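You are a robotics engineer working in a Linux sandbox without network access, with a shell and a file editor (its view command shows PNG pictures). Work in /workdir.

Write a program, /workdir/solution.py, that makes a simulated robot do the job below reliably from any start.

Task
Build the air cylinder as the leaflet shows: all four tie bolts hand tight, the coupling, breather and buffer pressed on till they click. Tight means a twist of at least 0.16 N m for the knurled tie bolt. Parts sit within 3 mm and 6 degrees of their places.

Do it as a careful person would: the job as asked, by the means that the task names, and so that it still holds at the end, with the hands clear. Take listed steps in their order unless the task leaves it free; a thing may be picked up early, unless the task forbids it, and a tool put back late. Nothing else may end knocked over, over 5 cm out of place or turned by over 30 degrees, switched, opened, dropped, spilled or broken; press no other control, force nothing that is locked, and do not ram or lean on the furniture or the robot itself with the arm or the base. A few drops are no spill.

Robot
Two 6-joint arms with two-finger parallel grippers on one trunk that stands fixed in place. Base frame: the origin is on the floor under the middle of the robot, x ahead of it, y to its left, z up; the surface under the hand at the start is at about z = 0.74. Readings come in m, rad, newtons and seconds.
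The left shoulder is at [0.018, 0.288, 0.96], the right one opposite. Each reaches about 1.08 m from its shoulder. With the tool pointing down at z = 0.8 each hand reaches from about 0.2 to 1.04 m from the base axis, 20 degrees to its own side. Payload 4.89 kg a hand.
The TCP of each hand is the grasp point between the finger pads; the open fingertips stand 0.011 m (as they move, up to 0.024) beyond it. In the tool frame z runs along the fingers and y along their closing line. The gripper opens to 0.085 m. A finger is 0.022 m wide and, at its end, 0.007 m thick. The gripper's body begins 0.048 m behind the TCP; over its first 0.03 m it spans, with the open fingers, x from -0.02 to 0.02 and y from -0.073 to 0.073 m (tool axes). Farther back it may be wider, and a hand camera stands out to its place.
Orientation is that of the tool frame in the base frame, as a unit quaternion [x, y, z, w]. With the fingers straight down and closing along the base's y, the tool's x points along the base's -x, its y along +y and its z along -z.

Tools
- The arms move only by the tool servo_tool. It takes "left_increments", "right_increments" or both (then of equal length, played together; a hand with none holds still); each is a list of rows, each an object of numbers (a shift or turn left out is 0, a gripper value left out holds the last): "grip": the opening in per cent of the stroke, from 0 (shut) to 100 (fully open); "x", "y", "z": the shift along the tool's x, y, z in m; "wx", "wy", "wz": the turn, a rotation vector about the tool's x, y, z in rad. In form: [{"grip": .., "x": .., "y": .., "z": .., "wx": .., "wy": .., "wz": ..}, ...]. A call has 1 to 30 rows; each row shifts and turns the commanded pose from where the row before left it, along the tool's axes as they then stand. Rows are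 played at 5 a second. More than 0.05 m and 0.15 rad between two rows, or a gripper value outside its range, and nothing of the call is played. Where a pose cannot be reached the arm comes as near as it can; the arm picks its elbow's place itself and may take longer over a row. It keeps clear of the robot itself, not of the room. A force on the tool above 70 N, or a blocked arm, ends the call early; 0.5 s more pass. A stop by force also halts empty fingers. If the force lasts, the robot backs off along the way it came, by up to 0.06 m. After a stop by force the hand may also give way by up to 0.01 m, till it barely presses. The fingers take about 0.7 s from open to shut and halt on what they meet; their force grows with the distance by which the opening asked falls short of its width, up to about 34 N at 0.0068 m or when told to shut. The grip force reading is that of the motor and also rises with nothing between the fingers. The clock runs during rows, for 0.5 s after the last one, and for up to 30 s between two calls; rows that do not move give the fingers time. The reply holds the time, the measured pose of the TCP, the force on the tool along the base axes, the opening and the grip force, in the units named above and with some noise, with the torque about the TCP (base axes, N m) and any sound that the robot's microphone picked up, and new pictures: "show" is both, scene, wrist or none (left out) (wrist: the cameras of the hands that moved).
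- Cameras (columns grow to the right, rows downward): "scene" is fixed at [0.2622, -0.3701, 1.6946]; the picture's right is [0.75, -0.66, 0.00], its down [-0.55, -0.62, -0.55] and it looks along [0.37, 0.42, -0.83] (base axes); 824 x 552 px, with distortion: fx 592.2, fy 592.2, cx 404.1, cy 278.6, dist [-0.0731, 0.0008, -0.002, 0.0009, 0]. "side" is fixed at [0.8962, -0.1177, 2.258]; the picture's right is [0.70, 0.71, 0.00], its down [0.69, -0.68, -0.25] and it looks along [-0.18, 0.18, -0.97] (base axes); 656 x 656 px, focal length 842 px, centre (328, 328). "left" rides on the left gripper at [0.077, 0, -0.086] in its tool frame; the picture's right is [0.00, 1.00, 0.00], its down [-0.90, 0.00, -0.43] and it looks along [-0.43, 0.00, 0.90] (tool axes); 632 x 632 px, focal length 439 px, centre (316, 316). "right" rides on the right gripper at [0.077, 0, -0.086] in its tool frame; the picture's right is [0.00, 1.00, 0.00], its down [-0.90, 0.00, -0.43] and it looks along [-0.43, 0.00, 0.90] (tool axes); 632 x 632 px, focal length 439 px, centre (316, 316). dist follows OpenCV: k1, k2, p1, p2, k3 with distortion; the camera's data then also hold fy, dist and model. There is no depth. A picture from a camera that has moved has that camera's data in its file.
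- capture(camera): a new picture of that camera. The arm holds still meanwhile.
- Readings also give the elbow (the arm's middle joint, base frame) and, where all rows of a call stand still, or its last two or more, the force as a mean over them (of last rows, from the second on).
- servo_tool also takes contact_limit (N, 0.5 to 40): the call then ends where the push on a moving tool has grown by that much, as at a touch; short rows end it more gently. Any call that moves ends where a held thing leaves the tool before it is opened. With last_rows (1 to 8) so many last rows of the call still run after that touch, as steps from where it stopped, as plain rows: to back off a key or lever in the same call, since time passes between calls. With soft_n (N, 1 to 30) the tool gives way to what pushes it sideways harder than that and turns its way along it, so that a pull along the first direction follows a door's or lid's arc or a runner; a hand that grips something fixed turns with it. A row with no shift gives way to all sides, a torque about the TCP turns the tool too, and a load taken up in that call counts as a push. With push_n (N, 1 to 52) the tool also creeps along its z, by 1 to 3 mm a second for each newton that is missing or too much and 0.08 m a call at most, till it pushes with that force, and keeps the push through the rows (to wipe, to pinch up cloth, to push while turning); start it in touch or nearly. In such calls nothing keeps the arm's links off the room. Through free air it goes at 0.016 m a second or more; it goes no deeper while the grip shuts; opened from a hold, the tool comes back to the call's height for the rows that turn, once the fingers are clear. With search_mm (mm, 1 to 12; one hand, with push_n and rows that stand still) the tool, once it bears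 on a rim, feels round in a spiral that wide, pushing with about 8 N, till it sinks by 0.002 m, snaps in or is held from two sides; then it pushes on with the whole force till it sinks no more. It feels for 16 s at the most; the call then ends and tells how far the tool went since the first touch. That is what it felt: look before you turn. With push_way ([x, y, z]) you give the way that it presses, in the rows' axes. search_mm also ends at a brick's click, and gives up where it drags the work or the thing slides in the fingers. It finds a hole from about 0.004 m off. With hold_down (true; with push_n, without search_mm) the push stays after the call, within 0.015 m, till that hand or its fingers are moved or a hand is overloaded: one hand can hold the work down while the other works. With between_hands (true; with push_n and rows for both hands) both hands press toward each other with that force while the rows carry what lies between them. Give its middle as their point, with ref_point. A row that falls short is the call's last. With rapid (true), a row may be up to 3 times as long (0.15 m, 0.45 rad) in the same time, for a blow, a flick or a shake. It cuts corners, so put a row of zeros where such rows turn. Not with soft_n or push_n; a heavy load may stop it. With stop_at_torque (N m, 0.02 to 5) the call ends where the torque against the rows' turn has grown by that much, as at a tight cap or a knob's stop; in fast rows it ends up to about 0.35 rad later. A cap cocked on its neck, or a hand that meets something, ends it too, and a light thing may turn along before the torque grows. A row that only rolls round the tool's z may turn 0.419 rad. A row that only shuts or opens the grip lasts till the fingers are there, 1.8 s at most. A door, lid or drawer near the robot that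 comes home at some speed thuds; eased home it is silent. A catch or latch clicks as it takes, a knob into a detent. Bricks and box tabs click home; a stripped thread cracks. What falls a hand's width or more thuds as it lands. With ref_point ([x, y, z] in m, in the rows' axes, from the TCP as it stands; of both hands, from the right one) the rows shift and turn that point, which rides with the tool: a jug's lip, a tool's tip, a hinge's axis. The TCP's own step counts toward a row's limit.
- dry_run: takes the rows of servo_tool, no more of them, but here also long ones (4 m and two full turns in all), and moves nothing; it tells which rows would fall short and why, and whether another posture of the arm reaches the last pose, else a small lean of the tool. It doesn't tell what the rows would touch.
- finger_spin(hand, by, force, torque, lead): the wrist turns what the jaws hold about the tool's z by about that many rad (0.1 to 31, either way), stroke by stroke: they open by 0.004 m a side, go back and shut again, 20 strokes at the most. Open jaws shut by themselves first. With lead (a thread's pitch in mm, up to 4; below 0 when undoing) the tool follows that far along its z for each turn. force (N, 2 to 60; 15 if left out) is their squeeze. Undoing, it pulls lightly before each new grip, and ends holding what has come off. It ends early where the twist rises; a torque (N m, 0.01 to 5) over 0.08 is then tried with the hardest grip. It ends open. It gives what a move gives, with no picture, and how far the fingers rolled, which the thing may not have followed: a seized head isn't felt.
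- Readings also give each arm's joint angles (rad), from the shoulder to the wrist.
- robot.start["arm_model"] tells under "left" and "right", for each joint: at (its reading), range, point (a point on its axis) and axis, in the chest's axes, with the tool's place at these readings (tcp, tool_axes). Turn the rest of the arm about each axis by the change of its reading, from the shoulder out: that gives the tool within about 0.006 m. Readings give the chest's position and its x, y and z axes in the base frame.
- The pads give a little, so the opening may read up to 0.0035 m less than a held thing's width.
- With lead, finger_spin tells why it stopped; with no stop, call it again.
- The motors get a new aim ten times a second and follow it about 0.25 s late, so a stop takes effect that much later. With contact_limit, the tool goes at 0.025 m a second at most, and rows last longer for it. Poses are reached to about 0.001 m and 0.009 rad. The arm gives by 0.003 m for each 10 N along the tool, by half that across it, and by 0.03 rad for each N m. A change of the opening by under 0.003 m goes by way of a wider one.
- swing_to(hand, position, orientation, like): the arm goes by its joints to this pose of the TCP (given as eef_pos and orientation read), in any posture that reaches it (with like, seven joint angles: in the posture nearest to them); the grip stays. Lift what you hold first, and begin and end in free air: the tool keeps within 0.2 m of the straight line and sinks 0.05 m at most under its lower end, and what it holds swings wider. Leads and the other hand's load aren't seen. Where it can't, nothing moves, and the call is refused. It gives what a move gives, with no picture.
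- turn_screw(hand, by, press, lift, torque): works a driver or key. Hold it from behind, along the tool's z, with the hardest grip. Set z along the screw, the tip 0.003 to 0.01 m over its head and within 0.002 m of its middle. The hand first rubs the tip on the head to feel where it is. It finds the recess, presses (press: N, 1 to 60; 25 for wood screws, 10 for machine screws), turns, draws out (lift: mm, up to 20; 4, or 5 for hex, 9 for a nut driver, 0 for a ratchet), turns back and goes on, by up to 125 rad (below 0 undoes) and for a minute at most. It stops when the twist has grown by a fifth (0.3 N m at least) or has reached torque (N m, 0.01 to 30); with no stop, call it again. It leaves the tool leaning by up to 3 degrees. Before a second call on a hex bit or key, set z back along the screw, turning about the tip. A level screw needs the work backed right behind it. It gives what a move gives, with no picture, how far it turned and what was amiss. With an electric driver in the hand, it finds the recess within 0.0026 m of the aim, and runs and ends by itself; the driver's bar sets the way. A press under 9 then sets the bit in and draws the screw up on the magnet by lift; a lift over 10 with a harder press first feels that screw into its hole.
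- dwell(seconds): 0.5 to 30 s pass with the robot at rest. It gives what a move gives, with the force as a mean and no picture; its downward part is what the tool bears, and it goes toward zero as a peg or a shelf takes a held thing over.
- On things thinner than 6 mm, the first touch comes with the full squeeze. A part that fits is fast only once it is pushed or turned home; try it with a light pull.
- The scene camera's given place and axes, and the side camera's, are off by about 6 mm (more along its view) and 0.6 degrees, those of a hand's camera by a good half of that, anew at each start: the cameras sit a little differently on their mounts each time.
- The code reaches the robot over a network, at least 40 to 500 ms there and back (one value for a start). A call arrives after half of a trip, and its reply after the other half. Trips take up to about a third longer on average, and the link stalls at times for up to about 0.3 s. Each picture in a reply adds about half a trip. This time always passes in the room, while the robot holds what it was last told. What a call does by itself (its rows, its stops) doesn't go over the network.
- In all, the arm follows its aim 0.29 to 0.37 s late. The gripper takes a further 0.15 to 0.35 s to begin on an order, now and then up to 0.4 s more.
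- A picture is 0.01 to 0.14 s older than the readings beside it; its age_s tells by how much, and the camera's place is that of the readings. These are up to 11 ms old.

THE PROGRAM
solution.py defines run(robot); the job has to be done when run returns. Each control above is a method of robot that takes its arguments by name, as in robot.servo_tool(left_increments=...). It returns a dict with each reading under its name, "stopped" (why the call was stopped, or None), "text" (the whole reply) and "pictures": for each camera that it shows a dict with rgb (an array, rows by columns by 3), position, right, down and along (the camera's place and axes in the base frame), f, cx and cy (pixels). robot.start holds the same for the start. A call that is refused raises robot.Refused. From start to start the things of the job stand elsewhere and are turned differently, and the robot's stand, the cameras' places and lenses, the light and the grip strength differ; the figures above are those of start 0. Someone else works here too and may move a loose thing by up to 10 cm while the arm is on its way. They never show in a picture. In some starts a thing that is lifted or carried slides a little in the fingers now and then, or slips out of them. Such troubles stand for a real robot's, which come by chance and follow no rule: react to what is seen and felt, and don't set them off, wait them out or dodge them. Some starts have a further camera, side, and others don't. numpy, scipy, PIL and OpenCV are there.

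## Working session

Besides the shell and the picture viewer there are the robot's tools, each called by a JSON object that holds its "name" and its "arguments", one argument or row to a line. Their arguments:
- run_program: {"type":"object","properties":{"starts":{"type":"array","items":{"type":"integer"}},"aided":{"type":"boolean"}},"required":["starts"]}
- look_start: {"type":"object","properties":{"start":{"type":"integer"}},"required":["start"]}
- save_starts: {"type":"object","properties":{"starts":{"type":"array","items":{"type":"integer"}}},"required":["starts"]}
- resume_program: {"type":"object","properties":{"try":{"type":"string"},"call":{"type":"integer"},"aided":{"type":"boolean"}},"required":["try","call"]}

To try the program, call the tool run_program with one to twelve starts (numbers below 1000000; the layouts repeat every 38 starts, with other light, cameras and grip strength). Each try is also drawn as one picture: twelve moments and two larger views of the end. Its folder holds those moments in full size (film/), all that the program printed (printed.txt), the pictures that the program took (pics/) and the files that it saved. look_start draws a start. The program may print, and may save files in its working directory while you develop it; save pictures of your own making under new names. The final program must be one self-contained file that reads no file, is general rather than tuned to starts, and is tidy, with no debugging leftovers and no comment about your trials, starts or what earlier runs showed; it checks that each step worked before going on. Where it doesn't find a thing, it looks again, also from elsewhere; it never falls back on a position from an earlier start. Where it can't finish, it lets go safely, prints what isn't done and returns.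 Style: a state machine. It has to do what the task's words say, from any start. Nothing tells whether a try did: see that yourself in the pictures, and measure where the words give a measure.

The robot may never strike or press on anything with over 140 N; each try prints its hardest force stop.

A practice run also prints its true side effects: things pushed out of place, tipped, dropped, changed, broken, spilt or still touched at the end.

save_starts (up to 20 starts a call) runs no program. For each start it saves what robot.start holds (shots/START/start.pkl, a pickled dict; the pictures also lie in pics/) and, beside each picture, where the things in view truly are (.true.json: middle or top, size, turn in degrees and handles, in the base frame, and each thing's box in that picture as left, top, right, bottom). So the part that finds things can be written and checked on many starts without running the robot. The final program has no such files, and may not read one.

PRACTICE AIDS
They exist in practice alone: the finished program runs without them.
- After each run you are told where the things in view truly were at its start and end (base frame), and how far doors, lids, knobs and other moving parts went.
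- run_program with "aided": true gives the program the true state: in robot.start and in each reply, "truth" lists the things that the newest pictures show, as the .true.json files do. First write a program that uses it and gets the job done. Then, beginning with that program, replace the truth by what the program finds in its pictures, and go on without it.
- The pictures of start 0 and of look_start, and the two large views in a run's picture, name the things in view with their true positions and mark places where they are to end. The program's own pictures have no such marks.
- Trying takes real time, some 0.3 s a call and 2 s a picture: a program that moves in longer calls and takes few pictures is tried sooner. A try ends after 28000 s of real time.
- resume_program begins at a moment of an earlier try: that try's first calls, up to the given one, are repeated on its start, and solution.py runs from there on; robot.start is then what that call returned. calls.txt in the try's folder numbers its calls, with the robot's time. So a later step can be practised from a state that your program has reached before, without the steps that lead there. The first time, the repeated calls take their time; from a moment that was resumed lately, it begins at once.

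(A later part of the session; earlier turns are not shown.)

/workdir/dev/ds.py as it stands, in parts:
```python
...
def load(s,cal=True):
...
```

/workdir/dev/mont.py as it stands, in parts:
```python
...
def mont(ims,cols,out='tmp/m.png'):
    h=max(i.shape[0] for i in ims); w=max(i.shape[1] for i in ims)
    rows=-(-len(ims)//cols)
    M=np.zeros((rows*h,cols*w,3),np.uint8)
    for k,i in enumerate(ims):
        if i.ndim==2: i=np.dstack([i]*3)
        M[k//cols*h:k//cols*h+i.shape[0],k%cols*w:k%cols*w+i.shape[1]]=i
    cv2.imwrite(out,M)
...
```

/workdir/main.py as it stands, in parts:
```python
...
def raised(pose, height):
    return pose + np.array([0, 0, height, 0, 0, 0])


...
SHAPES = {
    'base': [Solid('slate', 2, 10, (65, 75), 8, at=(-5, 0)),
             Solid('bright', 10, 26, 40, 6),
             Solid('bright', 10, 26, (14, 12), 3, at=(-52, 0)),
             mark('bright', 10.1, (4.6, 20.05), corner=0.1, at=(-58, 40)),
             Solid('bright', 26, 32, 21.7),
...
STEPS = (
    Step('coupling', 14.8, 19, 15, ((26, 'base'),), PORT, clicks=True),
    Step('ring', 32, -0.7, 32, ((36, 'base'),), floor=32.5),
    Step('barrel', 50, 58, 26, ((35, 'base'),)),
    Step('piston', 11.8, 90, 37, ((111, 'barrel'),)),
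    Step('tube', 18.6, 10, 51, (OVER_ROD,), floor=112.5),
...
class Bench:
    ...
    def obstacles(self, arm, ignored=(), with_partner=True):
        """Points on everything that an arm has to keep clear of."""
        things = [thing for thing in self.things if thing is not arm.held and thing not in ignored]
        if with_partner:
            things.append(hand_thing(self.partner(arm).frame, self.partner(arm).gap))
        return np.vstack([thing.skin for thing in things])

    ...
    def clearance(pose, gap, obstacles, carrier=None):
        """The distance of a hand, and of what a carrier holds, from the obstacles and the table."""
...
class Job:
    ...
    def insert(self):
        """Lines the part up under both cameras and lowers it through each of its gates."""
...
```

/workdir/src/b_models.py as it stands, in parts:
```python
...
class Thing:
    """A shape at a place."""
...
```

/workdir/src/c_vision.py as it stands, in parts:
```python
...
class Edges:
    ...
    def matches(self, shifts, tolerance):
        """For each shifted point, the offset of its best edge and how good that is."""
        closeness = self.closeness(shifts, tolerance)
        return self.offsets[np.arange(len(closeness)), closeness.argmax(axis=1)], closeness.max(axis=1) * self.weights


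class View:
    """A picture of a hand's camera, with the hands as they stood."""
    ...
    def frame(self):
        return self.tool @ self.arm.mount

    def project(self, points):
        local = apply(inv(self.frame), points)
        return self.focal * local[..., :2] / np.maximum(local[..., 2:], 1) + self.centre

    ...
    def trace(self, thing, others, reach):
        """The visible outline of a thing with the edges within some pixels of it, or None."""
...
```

```bash
cd /workdir; W=150 ./lg 016_start7 | awk '/APPROACH head/{f=1} f{print}' | awk '/RUN_DOWN/{exit} {print}' | head -120
```

```text
APPROACH head #209 t=480
 fit45 head 0.62 at [769.6 388.3 740 ] d [0.5 -0.5 0 ] lean 0.0 ERR [0.6 -0.7 0 ] tilt 0 yaw -0.0
 plan left 0 91.63082795764959 -20.0
GRASP head #213 t=493
 #215 l cl5 [768.9 388.2 781 91.6 0.1 0.1] F [-0.6 -0.1 0.3] T-0.03 gap 54.5
 fit46 head 0.53 at [769.7 388.5 740 ] d [0.1 0.1 0 ] lean 0.0 ERR [0.7 -0.5 0 ] tilt 0 yaw -0.9
 #222 l {} [770 388.7 782.3 91.7 0.1 0.1] F [-0.2 -0 0.1] T-0.00 gap 37.8
CARRY head #223 t=510
INSERT head #225 t=519
 fit48 piston 0.68 at [805.5 0.1 776.4] d [-0 0.1 0 ] lean 0.2 ERR [-0.5 -0.9 -0.6] tilt 0
 fit49 head 0.58 at [805.3 -0.8 911.9] d [-0 -0.4 0.1] lean 0.2 ERR [-0.7 -0.8 -0.1] tilt 0 yaw -0.1
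 fit50 head 0.58 at [805.3 -0.8 911.9] d [-0 -0.4 0.1] lean 0.2 ERR [-0.7 -0.8 -0.1] tilt 0 yaw -0.0
 #233 l cl5 [806.1 0.8 897.6 -19.6 0.1 0.2] F [0.2 -0.1 -2.8] T0.02 gap 37.8
 fit52 barrel 0.51 at [805.2 -0.2 765.5] d [0.7 0.3 0 ] lean 0.2 ERR [-0.9 -0.1 0 ] tilt 0
 fit53 head 0.64 at [806.1 0.5 855.2] d [0.2 -0.1 -0.3] lean 0.1 ERR [0.1 -0.5 0.2] tilt 0 yaw 0.1
 fit54 head 0.64 at [806.1 0.5 855.2] d [0.2 -0.1 -0.3] lean 0.1 ERR [0.1 -0.5 0.2] tilt 0 yaw 0.1
 #240 l cl5 [805.9 -0.1 887.5 -19.5 -0.1 0.3] F [0.7 0 -0.2] T-0.01 gap 37.8
RELEASE head #240 t=545
VERIFY head #242 t=549
 fit56 head 0.70 at [805.7 -0.2 844.8] d [1 0 -0.2] lean 0.4 ERR [-0.3 -0.2 -0.2] tilt 0 yaw -0.5
APPROACH bush #245 t=554
 fit57 bush 0.69 at [610.7 -52.3 740 ] d [0 -0.2 0 ] lean 0.0 ERR [-0.3 -0.3 0.5] tilt 0
 plan right 0 30.0 20.0
GRASP bush #249 t=565
 #251 r cl5 [611.2 -52.5 773.7 29.7 -0.2 0.1] F [-0.3 0.8 -0.9] T0.01 gap 41.3
 fit58 bush 0.63 at [611 -52.6 740 ] d [0.3 -0.3 0 ] lean 0.0 ERR [0 -0.6 0.5] tilt 0
 #258 r {} [611 -52.9 775.2 29.9 0.1 -0.3] F [0 0.1 0.4] T0.04 gap 24.6
CARRY bush #259 t=582
INSERT bush #260 t=587
 fit60 piston 0.28 at [805.4 0.1 776.4] d [-0.1 -0.2 0 ] lean 0.2 ERR [-0.5 -0.9 -0.6] tilt 0
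 fit61 bush 0.57 at [805 -0.6 910.3] d [-0.4 -0.4 0.1] lean 0.2 ERR [0 -0.6 -0.2] tilt 0
 fit62 bush 0.57 at [804.9 -0.6 910.3] d [-0.5 -0.4 0.1] lean 0.2 ERR [-0 -0.6 -0.2] tilt 0
 #265 r cl5 [806 0.3 898.8 20.3 0.2 -0.2] F [-1.7 0.6 2.2] T-0.02 gap 24.6
RELEASE bush #265 t=599
VERIFY bush #267 t=602
 fit64 bush 0.39 at [805.9 0.3 863.1] d [1 0.4 0.1] lean 0.3 ERR [-0.1 0.3 0.7] tilt 0
APPROACH bolt #270 t=607
 fit65 bolt 0.53 at [812.1 -212.5 746 ] d [2.7 -0 0 ] lean 1.5 ERR [-1 0.2 0.1] tilt 1
 plan right 10 50.0 20.0
GRASP bolt #274 t=617
 #276 r cl5 [807.8 -213.6 887.7 49.8 10.9 0.3] F [0.3 -0.9 -0.1] T0.01 gap 37.5
 fit66 bolt 0.50 at [813.8 -210.3 746.1] d [1.8 2.2 0.1] lean 2.7 ERR [-1.2 -0 0.3] tilt 1
 #282 r {} [807.6 -214.4 887 49.9 12.3 -0 ] F [-0 0 0.1] T-0.00 gap 21.6
CARRY bolt #283 t=636
INSERT bolt #284 t=642
 fit68 head 0.71 at [805.7 -0.7 844.8] d [0.1 -0.5 0 ] lean 0.4 ERR [-0.2 -0.6 -0.2] tilt 0 yaw 0.2
 fit69 bolt 0.60 at [830.2 30.2 880.5] d [-3.5 -0.5 -0.4] lean 2.4 ERR [2.2 -0.7 0.6] tilt 3
 fit70 bolt 0.62 at [829.8 30 879 ] d [-3.9 -0.6 -1.9] lean 2.8 ERR [2.8 -0.5 -0.8] tilt 3
 #292 r cl5 [833.9 29.2 912.9 20.1 12.2 0.3] F [-1.1 -1.4 0.5] T0.01 gap 21.6
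 fit72 bolt 0.48 at [837.1 30.3 769.2] d [-0.1 0.4 -2.2] lean 0.1 ERR [0 -1 1.2] tilt 0
 fit73 bolt 0.55 at [837.7 29.8 767.6] d [0.5 -0.1 -3.8] lean 0.4 ERR [-0 -1 -0.4] tilt 0
 #299 r cl5 [831.6 28.9 909.5 20.3 12.2 0 ] F [3.4 -1.7 1.4] T0.03 gap 21.6
RELEASE bolt #299 t=670
VERIFY bolt #301 t=673
 fit75 bolt 0.51 at [834.9 30 764.2] d [0.3 0.2 -0.8] lean 0.2 ERR [-0.4 -0.3 -0.8] tilt 0
APPROACH bolt #304 t=678
 fit76 bolt 0.46 at [808.1 -264.4 746 ] d [-1.8 -1.9 0 ] lean 0.3 ERR [-0.6 -0.6 0 ] tilt 0
 plan right 0 40.0 20.0
GRASP bolt #308 t=689
 #310 r cl5 [807.8 -262.9 884.6 40 0.2 0.3] F [0.4 0.8 0.3] T0.05 gap 38.5
 fit77 bolt 0.49 at [810.3 -262.8 746 ] d [2.2 1.6 0 ] lean 1.5 ERR [-0.4 -0.5 0.1] tilt 0
 #315 r {} [807.1 -264.8 885.2 40 1.3 0.3] F [0.1 0.2 0.3] T-0.02 gap 22.2
CARRY bolt #316 t=706
INSERT bolt #317 t=712
 fit79 head 0.68 at [805.6 0 844.8] d [-0.6 0.5 0 ] lean 0.4 ERR [0.6 0.1 -0.2] tilt 0 yaw -0.0
 fit80 bolt 0.47 at [772.8 -30.4 882.1] d [-2 -0.6 -0.4] lean 1.5 ERR [0.9 -0 -0.8] tilt 2
 fit81 bolt 0.51 at [772 -30.7 878 ] d [-2.9 -0.9 -4.5] lean 3.9 ERR [4.8 1.4 -4.9] tilt 2
 #325 r cl5 [773 -29.7 909.4 19.9 1.2 0.4] F [-0.3 -0.2 -1.7] T0.04 gap 22.2
 fit83 bolt 0.44 at [773.3 -29.3 769.7] d [-0.9 -0.1 -0.2] lean 0.6 ERR [0.7 -0.4 -0.2] tilt 1
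 fit84 bolt 0.44 at [773.3 -29.3 769.7] d [-0.9 -0.1 -0.2] lean 0.7 ERR [0.7 -0.4 -0.3] tilt 1
 #332 r cl5 [772.6 -30.8 904.9 20 2.4 0.2] F [0.3 0.2 -0.8] T0.04 gap 22.2
RELEASE bolt #332 t=740
VERIFY bolt #334 t=744
 fit85 base 0.71 at [804.5 -0.5 740 ] d [-0.5 -0.4 0 ] lean 0.0 ERR [-0.5 -0.5 1 ] tilt 0
 fit86 bolt 0.42 at [774.8 -30.4 764.9] d [0.4 0 -0.1] lean 0.1 ERR [-0.3 -0.5 -0.1] tilt 0
APPROACH bolt #337 t=748
 fit87 bolt 0.50 at [806.8 -313.6 746 ] d [-0.3 2.4 0 ] lean 0.5 ERR [0.1 -0.4 0 ] tilt 0
 plan right 5 50.0 -20.0
GRASP bolt #341 t=759
 #343 r cl5 [804.7 -314.3 884.2 49.9 5.9 -0.2] F [0.1 0.1 -0.3] T-0.01 gap 38.3
 fit88 bolt 0.48 at [807.9 -312.4 746 ] d [1 1.2 0 ] lean 1.4 ERR [-0.2 -0.6 0.1] tilt 0
 #350 r {} [805.1 -315.2 886.7 50.4 6.4 0 ] F [-0.1 0.1 -0.1] T0.03 gap 21.6
CARRY bolt #351 t=778
INSERT bolt #352 t=784
 fit90 head 0.64 at [804.4 -0.9 844.8] d [-0.4 -0.5 0 ] lean 0.4 ERR [-0.5 0.1 -0.2] tilt 0 yaw -0.2
 fit91 bolt 0.52 at [831.4 -30.8 880.9] d [-2 0.4 -0.2] lean 0.8 ERR [0.2 -0.1 -0 ] tilt 1
 fit92 bolt 0.57 at [830.1 -30.3 877.5] d [-3.3 0.9 -3.7] lean 3.4 ERR [4 -1.5 -3.3] tilt 1
 #360 r cl5 [832.4 -29.4 910.6 -19.8 6.1 0.3] F [0.4 0.8 -0.1] T0.03 gap 21.6
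 fit94 bolt 0.31 at [835.3 -30.6 769.4] d [1.6 -0.7 -0.3] lean 0.8 ERR [-0.2 -0 -0.5] tilt 0
 fit95 bolt 0.33 at [832.1 -28.7 765.8] d [-1.6 1.2 -3.9] lean 3.1 ERR [4 -1.5 -4.1] tilt 0
 #365 r cl5 [833.1 -30 905.6 -19.8 5.2 0.2] F [1.8 -1.2 -2.4] T-0.00 gap 21.6 r1 CONTACT
RELEASE bolt #365 t=811
VERIFY bolt #367 t=814
 fit97 bolt 0.42 at [834.4 -30.6 764.8] d [0.1 0.1 -0.2] lean 0.3 ERR [-1.1 -0.2 -0.2] tilt 0
APPROACH bolt #370 t=819
 fit98 bolt 0.49 at [805.7 -363.9 746 ] d [0 -1.6 0 ] lean 1.0 ERR [-0.1 0.1 0.1] tilt 1
 plan right 0 0.0 -20.0
GRASP bolt #374 t=830
 #376 r cl5 [805.8 -360.8 884.9 0.2 0.5 0.2] F [0 0.2 0.1] T-0.01 gap 38.5
 fit99 bolt 0.48 at [808.8 -364 746.1] d [3.1 -0.1 0.1] lean 2.0 ERR [0.3 0.2 0.2] tilt 1
 #383 r {} [805 -361.9 885.4 0.2 1.7 0.3] F [0 0.1 0.1] T-0.01 gap 22.1
CARRY bolt #384 t=850
INSERT bolt #386 t=859
 fit101 head 0.60 at [804.1 -1 844.8] d [-0.5 0.3 0 ] lean 0.4 ERR [0.2 -1 -0.2] tilt 0 yaw -0.4
 fit102 bolt 0.53 at [770.7 30 881.2] d [-3.9 1.6 -0.7] lean 2.1 ERR [1.5 -1.3 -0.7] tilt 3
 fit103 bolt 0.53 at [770.5 30.1 880.8] d [-4.1 1.7 -1.1] lean 2.4 ERR [1.8 -1.5 -1.1] tilt 3
 #394 r cl5 [774.6 29.8 910.5 -20.1 1.7 1.6] F [-0.8 -0.9 -0.6] T-0.00 gap 22.1
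 fit105 bolt 0.41 at [775.8 31 770.3] d [1.1 -0.1 -0.1] lean 0.7 ERR [-0.3 -1.5 -0.6] tilt 1
 fit106 bolt 0.42 at [775.7 31.1 770.2] d [1.1 -0 -0.2] lean 0.8 ERR [-0.3 -1.6 -0.7] tilt 1
 #398 r cl5 [773.3 29.5 905.8 -20.1 1.7 1.1] F [-0.1 1.3 -0.9] T0.03 gap 22.1
RELEASE bolt #398 t=884
VERIFY bolt #400 t=887
 fit108 bolt 0.40 at [775.2 29 764.9] d [0.5 -0.1 -0.1] lean 0.4 ERR [-0.6 -0.5 -0.1] tilt 0
```

```bash
cd /workdir; W=190 ./lg 016_start7 | awk '/RUN_DOWN/{f=1} f{print}' | sed -e "s/{'stop_at_torque': /{/" -e 's/the torque against.*/TORQUE/' | head -150
```

```text
RUN_DOWN breather #403 t=892
 fit109 bolt 0.41 at [835.3 30 764.2] d [0.4 0.9 0 ] lean 0.2 ERR [0.1 -0.3 -0.8] tilt 0
 #409 l cl6 [834 30.5 904.5 142.9 -0.2 -0.1] F [0 0.5 0.2] T0.01 gap 31.0
 #414 l {0.12} [834.9 29.7 903.2 182.9 0.3 -0.2] F [-4.6 0.9 -0.3] T-0.03 gap 21.9
 #422 l {0.12} [834.5 29.7 902.7 182.9 0.1 -0.1] F [-1.5 -3.4 1 ] T-0.00 gap 22.0
 #427 l {0.12} [835 29.6 903 182.7 -0.1 -0.1] F [2.7 -1.8 -0.5] T-0.02 gap 21.5
 #434 l {0.12} [834.6 29.6 903.3 239.3 0.3 0.1] F [-0.5 -1 0 ] T0.01 gap 21.4
 fit110 bolt 0.38 at [775.9 -29.9 764.9] d [1 1 0.] lean 0.1 ERR [0.8 0.1 -0.1] tilt 0
 #442 r cl6 [776.1 -30.6 904.5 178.9 -0.1 -0.1] F [0.1 0.3 -0.6] T-0.03 gap 31.3
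 #448 r {0.12} [774.6 -30.4 903.5 218.9 0.4 -0.4] F [-3.6 -0.3 -0.7] T-0.02 gap 21.6
 #456 r {0.12} [774.5 -30.5 903.7 218.5 0.4 -0.2] F [-4 -0.9 -0.1] T-0.02 gap 21.5
 #461 r {0.12} [774.9 -30.3 903.9 218.8 0.3 -0.2] F [-2.7 0.2 -0.2] T-0.03 gap 21.5
 #469 r {0.12} [774.7 -29.8 903 275.6 -0.2 -0.2] F [-1.6 -3 0.1] T0.01 gap 21.5
 fit111 bolt 0.41 at [836.1 -30.5 764.8] d [1.5 0.5 0 ] lean 0.3 ERR [0.5 -0.2 -0.2] tilt 0
 #476 r cl6 [835 -30.7 903.6 177.1 0.1 -0.1] F [-0.2 0.5 0.4] T-0.03 gap 31.0
 #482 r {0.12} [835.2 -30.6 903.1 217 0.4 -0 ] F [-4.1 -3.7 0.5] T-0.01 gap 21.8
 #490 r {0.12} [835.6 -30.4 902.9 216.6 -0.1 -0.1] F [2.3 3.5 0.2] T0.02 gap 21.6
 #496 r {0.12} [835.7 -30.1 903.5 216.8 -0.1 -0.1] F [0 0.7 -2.3] T0.03 gap 21.6
 #501 r {0.12} [835.6 -30.2 904.1 273.6 -0.1 -0.2] F [1.9 0.6 -0.4] T-0.02 gap 21.4
 fit112 bolt 0.38 at [776.8 28.3 764.9] d [1.7 -0.8 0 ] lean 0.4 ERR [1.1 -0.3 -0.1] tilt 0
 #508 l cl6 [775.6 29 904.3 140.7 -0.1 -0.1] F [-0.8 0.4 0.6] T-0.03 gap 31.2
 #513 l {0.12} [775.8 29.3 903.8 180.9 0.1 -0.1] F [-2.7 0 -0.3] T-0.02 gap 21.6
 #521 l {0.12} [775.5 29.1 903.2 181.1 0.3 -0 ] F [-5.3 2.6 0.6] T0.01 gap 21.4
 #529 l {0.12} [775.3 29.1 903.5 180.8 -0.2 0.1] F [2.1 -2.9 -0.5] T-0.03 gap 21.7
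 #537 l {0.12} [775.3 29.4 903.2 237.1 -0.4 -0.2] F [-3.3 1.8 0.1] T-0.02 gap 21.6
TIGHTEN breather #539 t=1203
 fit113 bolt 0.41 at [835.8 29.4 760.8] d [0.4 -0.6 0 ] lean 0.2 ERR [0.5 -0.9 -1.2] tilt 0
 #544 l cl6 [835.3 29.3 905 73.3 0.1 -0.1] F [-0.1 0.7 0.1] T-0.00 gap 31.0
 #546 l {} [835.2 29.2 905.1 73.3 0.1 0.1] F [-2.4 0.9 0.5] T-0.01 gap 21.8
 #547 l {0.22} [835.1 29.7 904.9 -10.4 -0.2 0.1] F [-3 2.3 2.7] T-0.04 gap 21.8
 #548 l {0.22} [835.2 29.7 904.7 -93.8 -0.5 -0 ] F [-2.2 5.5 1.7] T-0.00 gap 21.8
 #549 l {0.22} [835.4 29.4 904.4 -177.1 -0.2 -0.1] F [0.4 2.8 0.2] T-0.06 gap 21.8
 fit114 bolt 0.36 at [776.1 -31.8 761.5] d [0.2 -1.9 0 ] lean 0.1 ERR [0 -0.9 -0.5] tilt 0
 #556 r cl6 [777 -32.4 904.9 109 -0.1 -0.1] F [-0.9 0.1 0.9] T0.02 gap 31.1
 #559 r {} [776.1 -31.7 903.7 109 0.2 0.1] F [0.3 -0.1 1.2] T-0.00 gap 22.1
 #560 r {0.22} [774.6 -31.4 903.7 25.8 0.1 0.2] F [-1.7 1.7 0.7] T-0.05 gap 22.1
 #561 r {0.22} [774.9 -30 903.6 -57.6 -0.2 0.1] F [-2.4 3.2 1.5] T-0.09 gap 22.1
 #562 r {0.22} [776.7 -31.2 903.3 -140.8 -0.3 -0.1] F [4.4 2.9 -0.2] T-0.18 gap 22.1
 fit115 bolt 0.28 at [836.9 -34 761.4] d [0.8 -3.5 0 ] lean 0.3 ERR [0.3 -0.7 -0.6] tilt 0
 #569 r cl6 [835.8 -34.1 904.7 107.1 0 0.2] F [0.2 0.8 0.2] T-0.02 gap 30.9
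 #574 r {} [836.1 -33.6 904 107.1 0.2 -0.6] F [-0.5 -0.2 0.1] T-0.02 gap 22.2
 #575 r {0.22} [835.4 -33.3 903.8 23.5 0.2 -0.2] F [-2.5 -1.5 1.8] T-0.01 gap 21.6
 #576 r {0.22} [835.6 -32.3 903.6 -60 -0.1 0.2] F [-2 3.1 0 ] T-0.00 gap 21.6
 #577 r {0.22} [836.2 -32.5 903.3 -143.4 -0.6 0.3] F [5.1 3.1 0.1] T-0.05 gap 21.6
 fit116 bolt 0.39 at [778 26.8 761.5] d [1.2 -1.4 0 ] lean 0.4 ERR [0.2 -0.7 -0.5] tilt 0
 #584 l cl6 [776.5 27 904 71 -0 0 ] F [-0.6 -0.4 -0.1] T0.01 gap 30.9
 #589 l {} [776.8 27.5 903.9 71 -0 0.2] F [-1.9 0.9 0.5] T-0.03 gap 21.9
 #590 l {0.22} [776.4 28.3 903.9 -12.3 -0.4 0.3] F [-6.4 5.5 1.7] T-0.02 gap 21.9
 #591 l {0.22} [777 29 903.5 -95.7 -0.2 -0 ] F [0.3 2.4 -0.4] T-0.06 gap 21.9
 #592 l {0.22} [778.1 28.2 903.4 -175.2 -0.2 -0.1] F [-0.5 1.3 0.1] T0.18 gap 21.9 r28 the torque grew by the amount asked; the commanded pose is now the measured one
 fit117 bolt 0.43 at [837.8 27.1 760.1] d [2.1 -2.3 0 ] lean 0.2 ERR [0.6 -0.3 -0.9] tilt 0
 #599 l cl6 [838.3 26.6 904.5 73.2 0.2 0.3] F [-0.1 0.5 0.4] T-0.00 gap 31.8
 #604 l {} [837.2 27.2 903.9 72.9 -0.1 0.2] F [-0.3 0.1 0.1] T0.02 gap 21.9
 #605 l {0.22} [837.1 26.8 903.9 72.2 -0.1 0.2] F [0.1 -0.1 -0.3] T0.17 gap 21.9 r3 the torque grew by the amount asked; the commanded pose is now the measured one
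 fit118 bolt 0.35 at [776.4 -32.4 760.8] d [0.3 -0.6 0 ] lean 0.1 ERR [0.4 -0.5 -0.2] tilt 0
 #612 r cl6 [776 -32 902.9 107.3 0.2 -0 ] F [-0.1 -0.1 0.7] T0.03 gap 30.6
 #617 r {} [776.2 -32.6 903.2 108.1 -0.3 0.1] F [-2 -0.6 0.4] T0.03 gap 21.9
 #618 r {0.22} [776 -32.6 903.2 101.8 -0.2 0 ] F [-0.8 0.1 0 ] T0.21 gap 21.9 r4 the torque grew by the amount asked; the commanded pose is now the measured one
 fit119 bolt 0.31 at [836.6 -34.1 760.7] d [-0.3 -0 0 ] lean 0.3 ERR [0.1 -0.8 -0.3] tilt 0
 #624 r cl6 [836.4 -33.6 904.1 106.4 -0.3 -0.1] F [-0.4 -0.1 0.5] T0.01 gap 30.7
 #629 r {} [836 -33.5 905.1 105.8 0.2 -0.1] F [1.1 0.4 0.3] T0.02 gap 21.6
 #630 r {0.22} [835.8 -33.6 905.1 96.5 0.2 -0.1] F [1.5 -0.6 1.6] T0.18 gap 21.6 r5 the torque grew by the amount asked; the commanded pose is now the measured one
 fit120 bolt 0.37 at [778.1 26.6 760.8] d [0.1 -0.3 0 ] lean 0.4 ERR [0.3 -1 -0.2] tilt 0
 #637 l cl6 [778.4 27.1 903.3 71 0.2 0 ] F [-0.2 0 -0.2] T-0.01 gap 31.8
 #641 l {} [776.6 26.8 904.3 71.2 0.2 0.1] F [-1.9 0.6 0.2] T-0.04 gap 22.1
 #642 l {0.22} [776.6 26.8 904.3 70.2 0.2 0.1] F [-0.4 0.2 1 ] T0.28 gap 22.1 r3 the torque grew by the amount asked; the commanded pose is now the measured one
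APPROACH breather #644 t=1485
 fit121 breather 0.36 at [970.3 -376.1 740 ] d [-0.1 0.6 0 ] lean 0.0 ERR [0.3 -0.1 0.5] tilt 0
 plan right 5 0.0 80.0
GRASP breather #648 t=1497
 #650 r cl5 [973.1 -375.6 782.3 0 5.3 0 ] F [0.1 0.2 0 ] T-0.00 gap 30.9
 fit122 breather 0.41 at [970.4 -376 740 ] d [0 0.1 0 ] lean 0.0 ERR [0.4 0 0.5] tilt 0
 #657 r {} [969.7 -375.6 781.7 -0 4.8 0.2] F [-0.1 -0.1 -0.1] T-0.01 gap 14.9
CARRY breather #658 t=1514
INSERT breather #660 t=1523
 fit123 base 0.68 at [806.5 -2.7 740 ] d [1.9 -1.7 0 ] lean 0.0 ERR [-0.5 -0.6 1 ] tilt 0
 fit124 head 0.63 at [806.5 -2.5 844.8] d [0.5 0.2 0 ] lean 0.4 ERR [0.6 -0.5 -0.2] tilt 0 yaw -0.3
 fit125 breather 0.39 at [773.2 -0.9 882.4] d [0.2 0 0.3] lean 1.0 ERR [0.3 -0.1 0.9] tilt 1
 fit126 breather 0.41 at [773.2 -0.7 882.6] d [0.2 0.2 0.5] lean 2.1 ERR [0.2 -0.2 1.1] tilt 1
 #669 r cl5 [775 -1.3 900.6 80.1 3.8 0.2] F [-0.2 0.2 0.5] T-0.01 gap 14.9
RELEASE breather #669 t=1539
PRESS breather #671 t=1543
 #672 r {} [775.3 -2.9 928.3 79.9 4.3 0.1] F [0 0.2 -0 ] T0.02 gap 0.3
 #673 r cl3 [774.7 -1.4 907.3 79.9 4.3 0.1] F [-1.3 0.6 3.4] T-0.01 gap 0.3 heard: snap r6 CONTACT
VERIFY breather #674 t=1549
 fit128 breather 0.34 at [775.8 -1.8 852.6] d [0.4 0.2 0.6] lean 0.2 ERR [0.8 -0.8 0.1] tilt 0
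APPROACH buffer #677 t=1554
 fit129 buffer 0.62 at [958.7 -271.3 740 ] d [0.5 0.3 0 ] lean 0.0 ERR [-0.3 -0.3 0 ] tilt 0
 plan right 0 10.0 20.0
GRASP buffer #681 t=1565
 #683 r cl5 [959.5 -271.4 770.1 10.3 -0.4 -0.1] F [0.7 -0.6 0.5] T-0.00 gap 38.0
 fit130 buffer 0.59 at [958.9 -271.3 740 ] d [0.2 0.1 0 ] lean 0.0 ERR [-0.1 -0.3 0 ] tilt 0
 #690 r {} [958.3 -270.7 769.4 10.3 -0.1 -0.3] F [-0.1 0 0.2] T-0.02 gap 21.6
CARRY buffer #691 t=1582
INSERT buffer #692 t=1588
 fit132 piston 0.53 at [806.8 -2.6 776.4] d [-0.3 -0.3 0 ] lean 0.2 ERR [-0.2 -0.6 -0.6] tilt 0
 fit133 buffer 0.57 at [805.9 -2.7 910.1] d [-0 -0.2 0.3] lean 0.1 ERR [-0.1 -0.7 0.1] tilt 0
 fit134 buffer 0.58 at [806 -2.6 910.3] d [0.1 -0.2 0.5] lean 1.6 ERR [-0.2 -0.7 0.3] tilt 0
 #700 r cl5 [807.3 -1.4 919.5 20.4 -0.6 -0.7] F [-0.7 -0.7 0.5] T-0.02 gap 21.6 r4 CONTACT
PUSH_HOME buffer #700 t=1603
 #701 r {'push_n': 8} [807.4 -1.8 913.4 20.5 -0.5 -0.3] F [-3.7 -1.2 4.7] T0.03 gap 21.6 heard: snap
RELEASE buffer #701 t=1605
VERIFY buffer #703 t=1610
 fit136 buffer 0.62 at [807 -2.1 884.2] d [0.5 0.4 0.2] lean 0.2 ERR [-0 -0.1 0.2] tilt 0
STOP #706 t=1615
```

```bash
cd /workdir; cat > dev/jb.py <<'E'
import sys,pickle,json,glob,os; sys.path.insert(0,'/workdir')
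import main; from main import *
np.set_printoptions(suppress=True,precision=1,linewidth=200)
class U(pickle.Unpickler):
    def persistent_load(s,i): return getattr(main,i,None) or (SHAPES[i[1:]] if i[0]=='S' else STEPS[int(i[1:])])
def job(run,n): return U(open(f'/workdir/runs/{run}/job_{n}.pkl','rb')).load()[0]
E
cd dev; python - <<'E'
from jb import *
j=job('016_start3',293); b=j.bench
for a in b.arms: print(a.aim,a.gap,b.clearance(a.aim,a.gap,b.obstacles(a)),[round(b.clearance(raised(a.aim,h),a.gap,b.obstacles(a))) for h in range(0,250,30)])
for t in b.things: print(t.kind,t.foot,end='; ')
E
cat ds.py; cat mont.py; ls ../runs/016_start1 ../runs/016_start1/film; grep -n "143\|142" ../runs/016_start1/calls.txt | cut -c1-300; cd ..; ./lg 016_start1 | tail -8;  ./lg 016_start16 | grep -A12 "INSERT barrel"
```

```text
[800.9 200.8 923.9 -40.3  40.5  -0.2] 85.2 14.740447134672195 [15, 14, 5, 4, 2, 2, 0, 3, 2]
[879.3 127.2 928.   20.   29.2   0.3] 84.8 16.91529272369945 [17, 16, 22, 27, 37, 40, 40, 40, 40]
base [855.2  99.5 740. ]; leaflet [1035.   16.  740.]; stand [ 880.  -198.5  740. ]; board [ 738.7 -170.7  740. ]; bolt [ 886.1 -172.4  746. ]; bolt [885.4 129.4 764.5]; bolt [ 875.5 -224.8  746. ]; bolt [ 866.9 -270.5  746. ]; ring [855.3  99.1 771.9]; head [854.9  99.3 845. ]; barrel [856.2  99.8 765.9]; tube [855.2  99.5 791. ]; buffer [819.4 225.9 740. ]; coupling [801.6  99.3 755.4]; bush [855.5  99.6 862.8]; breather [ 658.6 -167.5  740. ]; piston [855.9  99.  775.8]; spring [855.2  99.5 791. ]; import sys,pickle,time,types,os; sys.path.insert(0,'dev')
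os.environ['OMP_NUM_THREADS']='1'; os.environ['OPENBLAS_NUM_THREADS']='1'
from mont import *
exec(compile(''.join(open(f).read() for f in sorted(glob.glob('src/*.py'))),'main.py','exec'))
open('main.py','w').write(''.join(open(f).read() for f in sorted(glob.glob('src/*.py'))))
np.set_printoptions(suppress=True,precision=2,linewidth=200); cv2.setNumThreads(1)
STARTS=[0, 1, 2, 3, 7, 9, 10, 13, 16, 19, 24, 27]
def truth_thing(t):
    k=t['name'].split()[-1]; p=np.array([*t['centre'][:2],t['foot_top_z'][0]])*1000
    F=frame(p,(0,0,t['yaw']+90))
    if k=='base': F=F@frame((5,0,0))
    return Thing(k,F) if k in SHAPES else None
def load(s,cal=True):
    st,log=pickle.load(open(f'runs/014_start{s}/data.pkl','rb'))
    rb=types.SimpleNamespace(start=st); A={h:Arm(rb,h) for h in('left','right')}; V=[];T={}
    for tag,h,r in log:
        a=A[h]; pic=r['pictures'][h]; a.frame=camera_frame(pic)@inv(a.nominal_mount); v=View(pic,a,[a]); v.tag=tag; V.append(v)
        for t in r['truth']: T[t['name'],round(t['centre'][1]*1000)//25 if 'tie' in t['name'] else 0]=t
    if cal:
        for h,m in pickle.load(open(f'tmp/mount{s}.pkl','rb')).items(): A[h].mount=m
    out=[]
    for t in map(truth_thing,T.values()):
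        if t and not any(o.kind==t.kind and norm(o.foot-t.foot)<10 for o in out): out.append(t)
    return A,V,out,T
def draw(v,thing,others=(),size=240,r=None,label=''):
    f=v.project(apply(thing.frame,np.vstack([s.corners for s in thing.solids]))); c=(f.min(0)+f.max(0))/2; r=r or np.ptp(f,axis=0).max()*0.6+5
    k=size/2/r; M=np.array([[k,0,size/2-k*c[0]],[0,k,size/2-k*c[1]]])
    im=(cv2.warpAffine(v.image[...,::-1],M,(size,size),flags=cv2.INTER_CUBIC).clip(0,1.3)**0.7*210).astype(np.uint8)
    e=v.trace(thing,[o for o in others if o is not thing],3)
    if e:
        w=e.matches(np.zeros(len(e.points)),2)[1]/e.weights
        for p,q in zip(e.pixels,w): cv2.circle(im,tuple(((M@[*p,1])*16).astype(int).tolist()),12,(0,255,0) if q>.3 else (255,0,255),-1,cv2.LINE_AA,4)
    im=cv2.rotate(im,cv2.ROTATE_180); cv2.putText(im,label,(3,12),0,0.4,(0,0,255),1); return im
import cv2,glob,numpy as np,sys,os
def bright(im,g=0.6):
    im=im.astype(np.float32)/255
    return (np.clip(im*1.3,0,1)**g*255).astype(np.uint8)
def mont(ims,cols,out='tmp/m.png'):
    h=max(i.shape[0] for i in ims); w=max(i.shape[1] for i in ims)
    rows=-(-len(ims)//cols)
    M=np.zeros((rows*h,cols*w,3),np.uint8)
    for k,i in enumerate(ims):
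        if i.ndim==2: i=np.dstack([i]*3)
        M[k//cols*h:k//cols*h+i.shape[0],k%cols*w:k%cols*w+i.shape[1]]=i
    cv2.imwrite(out,M)
def crop(f,c=(316,316),r=150,size=450,rot=True,label=None):
    im=cv2.imread(f); im=cv2.getRectSubPix(im,(2*r,2*r),(c[0]-.5,c[1]-.5))
    im=bright(cv2.resize(im,(size,size),interpolation=cv2.INTER_CUBIC if size>2*r else cv2.INTER_AREA))
    if rot: im=cv2.rotate(im,cv2.ROTATE_180)
    cv2.putText(im,label or os.path.basename(f)[:-4],(3,14),0,0.5,(0,0,255),1); return im
../runs/016_start1:
calls.txt
film
film.png
job_101.pkl
job_117.pkl
job_128.pkl
job_46.pkl
job_60.pkl
job_75.pkl
job_88.pkl
log.txt
pics
printed.txt
rec.pkl
solution.py

../runs/016_start1/film:
00_0s.png
01_19s.png
02_39s.png
03_57s.png
04_78s.png
05_102s.png
06_142s.png
07_166s.png
08_198s.png
09_237s.png
10_277s.png
11_316s.png
142:142 311.8 s servo_tool
143:143 315.6 s servo_tool
GRASP piston #132 t=297
 #134 l cl5 [788.5 335 855.2 -10.3 5 -0.2] F [0.3 -0.7 0.1] T0.02 gap 28.2
 fit22 piston 0.59 at [788.2 333.8 740 ] d [0.1 0.1 0 ] lean 0.0 ERR [0.2 -0.2 0 ] tilt 0
 #141 l {} [787.4 333.9 854.6 -10.3 5 -0.1] F [0 -0.1 0.1] T-0.01 gap 12.1
CARRY piston #142 t=312
 #143 l {} [824.4 145.8 978.5 -16 5 -0.1] F [-1 1.4 0.5] T0.02 gap 0.0 heard: thud r16 the held thing left the tool; the commanded pose is now the measured one
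!! TROUBLE Trouble('the piston slipped out of the fingers')
STOP piston #143 t=316
INSERT barrel #112 t=265
 fit17 barrel 0.64 at [804.9 48.8 792.5] d [0.3 0.3 -0.1] lean 0.0 ERR [-0.1 -0.2 -0 ] tilt 0
 fit18 barrel 0.64 at [804.9 48.8 792.5] d [0.3 0.3 -0.1] lean 0.0 ERR [-0.1 -0.2 -0 ] tilt 0
 #120 l cl5 [804.9 49.5 845.9 -19.9 0.3 0.1] F [-0.8 0.7 2.3] T0.02 gap 49.6
RELEASE barrel #120 t=278
VERIFY barrel #122 t=282
 fit20 barrel 0.60 at [805.6 49.7 766 ] d [0.5 -0.2 -0 ] lean 0.2 ERR [0.4 0.6 0.5] tilt 0
APPROACH piston #125 t=286
 fit21 piston 0.49 at [826 390.6 740 ] d [-0 0.2 0 ] lean 0.0 ERR [0 0.6 0 ] tilt 0
 plan left 0 0.0 -20.0
GRASP piston #129 t=297
 #131 l cl5 [826.3 391 854.1 0 0.1 0 ] F [0.5 0 0.1] T0.01 gap 27.5
 fit22 piston 0.50 at [826.2 390.5 740 ] d [0.1 -0.1 0 ] lean 0.0 ERR [0.2 0.5 0 ] tilt 0
```

View /workdir/start0/pics/000_scene.png

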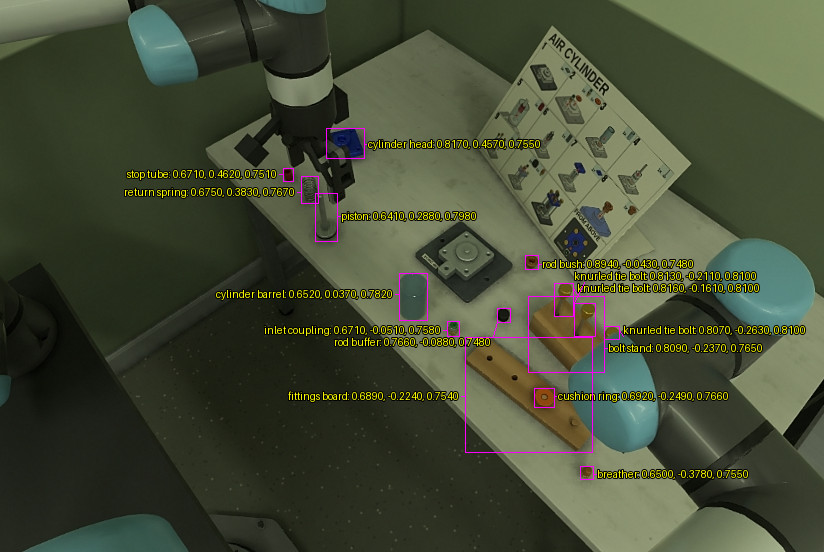

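```bash
cd /workdir/dev; cat > moves.py <<'E'
from jb import *
for run in sys.argv[1:]:
    R=pickle.load(open(f'../runs/{run}/rec.pkl','rb')); last={}
    for n,v in R['views'].items():
        for t in v['truth']:
            c=np.array(t['centre'])*1000;k=t['name']
            if 'tie' in k: continue
            if k in last and norm((c-last[k][1])[:2])>5 and abs(c[2]-last[k][1][2])<2 and t['foot_top_z'][0]<0.745: print(run,k,'seen',last[k][0],last[k][1],'->',n,v['state'],c,'yaw',last[k][2],t['yaw'])
            last[k]=(n,c,t['yaw'])
E
python moves.py 016_start16 016_start7 016_start1; cd ..; ./lg 016_start16 | grep -E "^(APPROACH|TAKE|CALIB)|plan|search" | cut -c1-150; python - <<'E'
import pickle
R=pickle.load(open('runs/016_start7/rec.pkl','rb'))
for n,v in R['views'].items():
    if v['state']=='verify' and 150<n<215: print(n,v['side'],[(t['name'],t['centre']) for t in v['truth'] if t['name'].split()[-1] in('tube','spring','piston')], list(R['views']).index(n))
E
ls runs/016_start7/pics/*.png | sed -n 52,72p | xargs -n1 basename | tr '\n' ' '
```

```text
016_start16 cylinder head seen 61 [664.  53. 755.] -> 70 verify [651. 123. 755.] yaw -26.0 -26.0
CALIBRATE #28 t=64
 search base 0.50 [802.7 53.5 740 ] ERR [-2.3 3.6 1 ] tilt 0;
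TAKE_STOCK #46 t=116
 search leaflet 0.65 [1020.6 -87.7 740 ] ;
 search stand 0.68 [816.9 -225.8 740 ] ERR [-0.1 0.2 0 ] tilt 0; 0.31 [670.1 -267 740 ] ERR [-146.9 -41 0 ] tilt 0;
 search board 0.70 [663.5 -247 740 ] ERR [-0.5 -0 -5 ] tilt 0;
 search bolt 0.47 [815.3 -253 746 ] ERR [0.3 -1 0 ] tilt 1; 0.46 [812.1 -299 746 ] ERR [0.1 1 0 ] tilt 1; 0.46 [819.9 -199.3 746 ] ERR [-0.1 0.7 0 ] t
 search ring 0.73 [665.6 -272.4 764 ] ERR [-0.4 -0.4 0.5] tilt 0;
 search head 0.77 [664.2 52.6 740 ] ERR [0.2 -0.4 0 ] tilt 0 yaw 0.1;
 search barrel 0.67 [691.5 239 740 ] ERR [0.5 -0 0.5] tilt 0;
 search tube 0.68 [754.6 208.2 740 ] ERR [-0.4 0.2 0 ] tilt 0;
 search buffer 0.69 [786.3 -362.5 740 ] ERR [0.3 0.5 0 ] tilt 0;
 search coupling 0.51 [952.6 -239.8 740 ] ERR [0.6 0.2 0 ] tilt 0;
 search bush 0.69 [906.6 -348.5 740 ] ERR [-0.4 -0.5 0.5] tilt 0;
 search breather 0.41 [688.9 -33.6 740 ] ERR [-0.1 0.4 0.5] tilt 0; 0.32 [902.2 -345.9 740 ] ERR [213.2 -311.9 0.5] tilt 0;
 search piston 0.54 [826.1 390.4 740 ] ERR [0.1 0.4 0 ] tilt 0;
 search spring 0.52 [626.8 485 740 ] ERR [-0.2 0 -0.2] tilt 0; 0.29 [1033.5 61.1 740 ] ERR [406.5 -423.9 -0.2] tilt 0;
APPROACH coupling #46 t=116
 plan right 0 10.0 20.0
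APPROACH ring #71 t=185
 plan right 0 10.0 20.0
APPROACH barrel #97 t=235
 plan left 0 -20.0 -20.0
APPROACH piston #125 t=286
 plan left 0 0.0 -20.0
APPROACH tube #151 t=341
 plan left 0 -20.0 0.0
APPROACH spring #177 t=394
 plan left 0 10.0 -20.0
APPROACH head #206 t=456
 plan right 0 84.10992251578061 20.0
152 left [('piston', [0.806, 0.001, 0.835]), ('stop tube', [0.79, 0.161, 0.751]), ('return spring', [0.785, 0.235, 0.767])] 42
153 right [('piston', [0.806, 0.001, 0.835]), ('stop tube', [0.79, 0.161, 0.751]), ('return spring', [0.785, 0.235, 0.767])] 43
180 left [('piston', [0.806, 0.001, 0.835]), ('stop tube', [0.806, 0.0, 0.802]), ('return spring', [0.785, 0.235, 0.767])] 48
181 right [('piston', [0.806, 0.001, 0.835]), ('stop tube', [0.806, 0.0, 0.802]), ('return spring', [0.785, 0.235, 0.767])] 49
208 left [('piston', [0.806, 0.001, 0.835]), ('stop tube', [0.806, 0.0, 0.802]), ('return spring', [0.807, 0.001, 0.818])] 54
209 right [('piston', [0.806, 0.001, 0.835]), ('stop tube', [0.806, 0.0, 0.802]), ('return spring', [0.807, 0.001, 0.818])] 55
207_left.png 217_left.png 218_right.png 223_left.png 226_left.png 237_right.png 238_left.png 248_left.png 249_right.png 253_left.png 257_left.png 268_right.png 269_left.png 276_right.png 277_left.png 286_left.png 287_right.png 292_right.png 295_right.png 306_left.png 307_right.png 
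```

```bash
cd /workdir/dev; cat >> jb.py <<'E'
import types
from mont import mont
cv2.setNumThreads(1)
class Rec:
    def __init__(s,run):
        s.run=run; s.R=pickle.load(open(f'/workdir/runs/{run}/rec.pkl','rb')); s.fits=s.R['fits']; s.cache={}
        fs=sorted((f for f in glob.glob(f'/workdir/runs/{run}/pics/*.png') if f.endswith(('left.png','right.png'))),key=lambda f:int(os.path.basename(f).split('_')[0]))
        s.files=dict(zip(s.R['views'],fs[-len(s.R['views']):]))
    def view(s,n):
        if n not in s.cache:
            d=s.R['views'][n]; f=s.files[n]; assert d['side'] in f; J=json.load(open(f[:-3]+'json'))
            J['rgb']=cv2.imread(f)[...,::-1]; arm=types.SimpleNamespace(side=d['side'],mount=d['mount'],nominal_mount=d['mount'],frame=d['tool'])
            v=View(J,arm,[types.SimpleNamespace(frame=a,gap=g) for a,g in d['hands']]); v.tool=d['tool']; v.truth=d['truth']; v.n=n; v.state=d['state']; s.cache[n]=v
        return s.cache[n]
    def fit(s,i):
        f=s.fits[i]; return f,Thing(f['kind'],f['f0']),[s.view(n) for n in f['views']],[Thing(*o) for o in f['others']]
def truth(thing,views):
    c=thing.corners; c=(c.min(0)+c.max(0))/2
    T=[t for v in views[::-1] for t in v.truth if t['name'].split()[-1]==thing.kind]
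    if not T: return np.full(3,np.nan),None
    t=min(T,key=lambda t:norm(np.array(t['centre'])*1000-c)); return c-np.array(t['centre'])*1000,t
def draw(v,thing,others=(),size=240,r=None,label='',dots=True):
    f=v.project(thing.corners); c=(f.min(0)+f.max(0))/2; r=r or np.ptp(f,axis=0).max()*0.6+5
    k=size/2/r; M=np.array([[k,0,size/2-k*c[0]],[0,k,size/2-k*c[1]]])
    im=(cv2.warpAffine(v.image[...,::-1],M,(size,size),flags=cv2.INTER_CUBIC).clip(0,1.3)**0.7*210).astype(np.uint8)
    e=dots and v.trace(thing,[o for o in others if o is not thing],3)
    if e:
        w=e.matches(np.zeros(len(e.points)),2)[1]/e.weights
        for p,q in zip(e.pixels,w): cv2.circle(im,tuple(((M@[*p,1])*16).astype(int).tolist()),12,(0,255,0) if q>.3 else (255,0,255),-1,cv2.LINE_AA,4)
    im=cv2.rotate(im,cv2.ROTATE_180); cv2.putText(im,label,(3,12),0,0.4,(0,0,255),1); return im
def show(ims,cols): mont(ims,cols,'/workdir/tmp/m.png')
E
python - <<'E'
from jb import *
ims=[]
for run in('016_start7','016_start16'):
  r=Rec(run)
  for i,f in enumerate(r.fits):
    if f['state']=='verify' and f['kind'] in('tube','spring'):
        f,t,V,O=r.fit(i); ims+=[draw(v,t,O,250,110,f"{t.kind}") for v in V]
r=Rec('016_start7')
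for i in(80,81):
    f,t,V,O=r.fit(i); t.frame=f['f1']; ims+=[draw(v,t,O,250,None,f"{f['score']:.2f}") for v in V]
show(ims,4)
E
```

```text
(no output)
```

View /workdir/tmp/m.png

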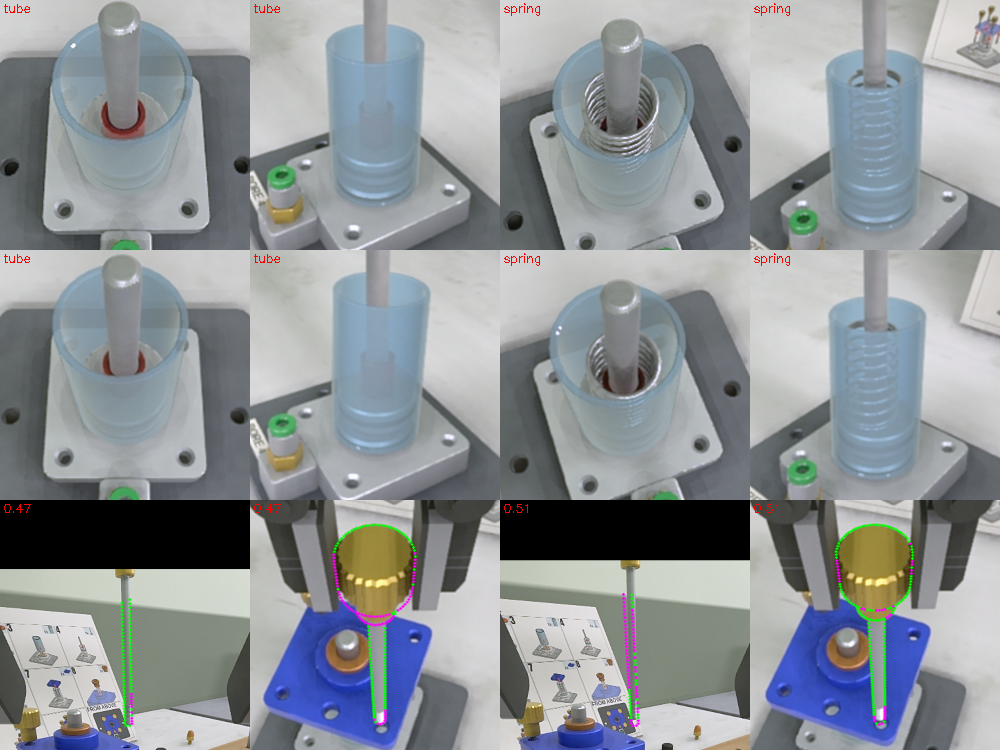

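```bash
cd /workdir/dev; python - <<'E'
from jb import *
ims=[]
r=Rec('016_start7')
for i in(75,86,108,72,83,105):
    f,t,V,O=r.fit(i); t.frame=f['f1']; e,T=truth(t,V)
    for v in V:
        if norm(v.frame[:3,3]-t.middle)<135 and i==105 or v.frame[2,2]>-0.7 or i==72:
            k=Thing('bolt',t.frame,t.solids[:2]); ims+=[draw(v,k,O,300,None,f"{f['score']:.2f} {e}")]
show(ims[:8],4)
E
```

```text
(no output)
```

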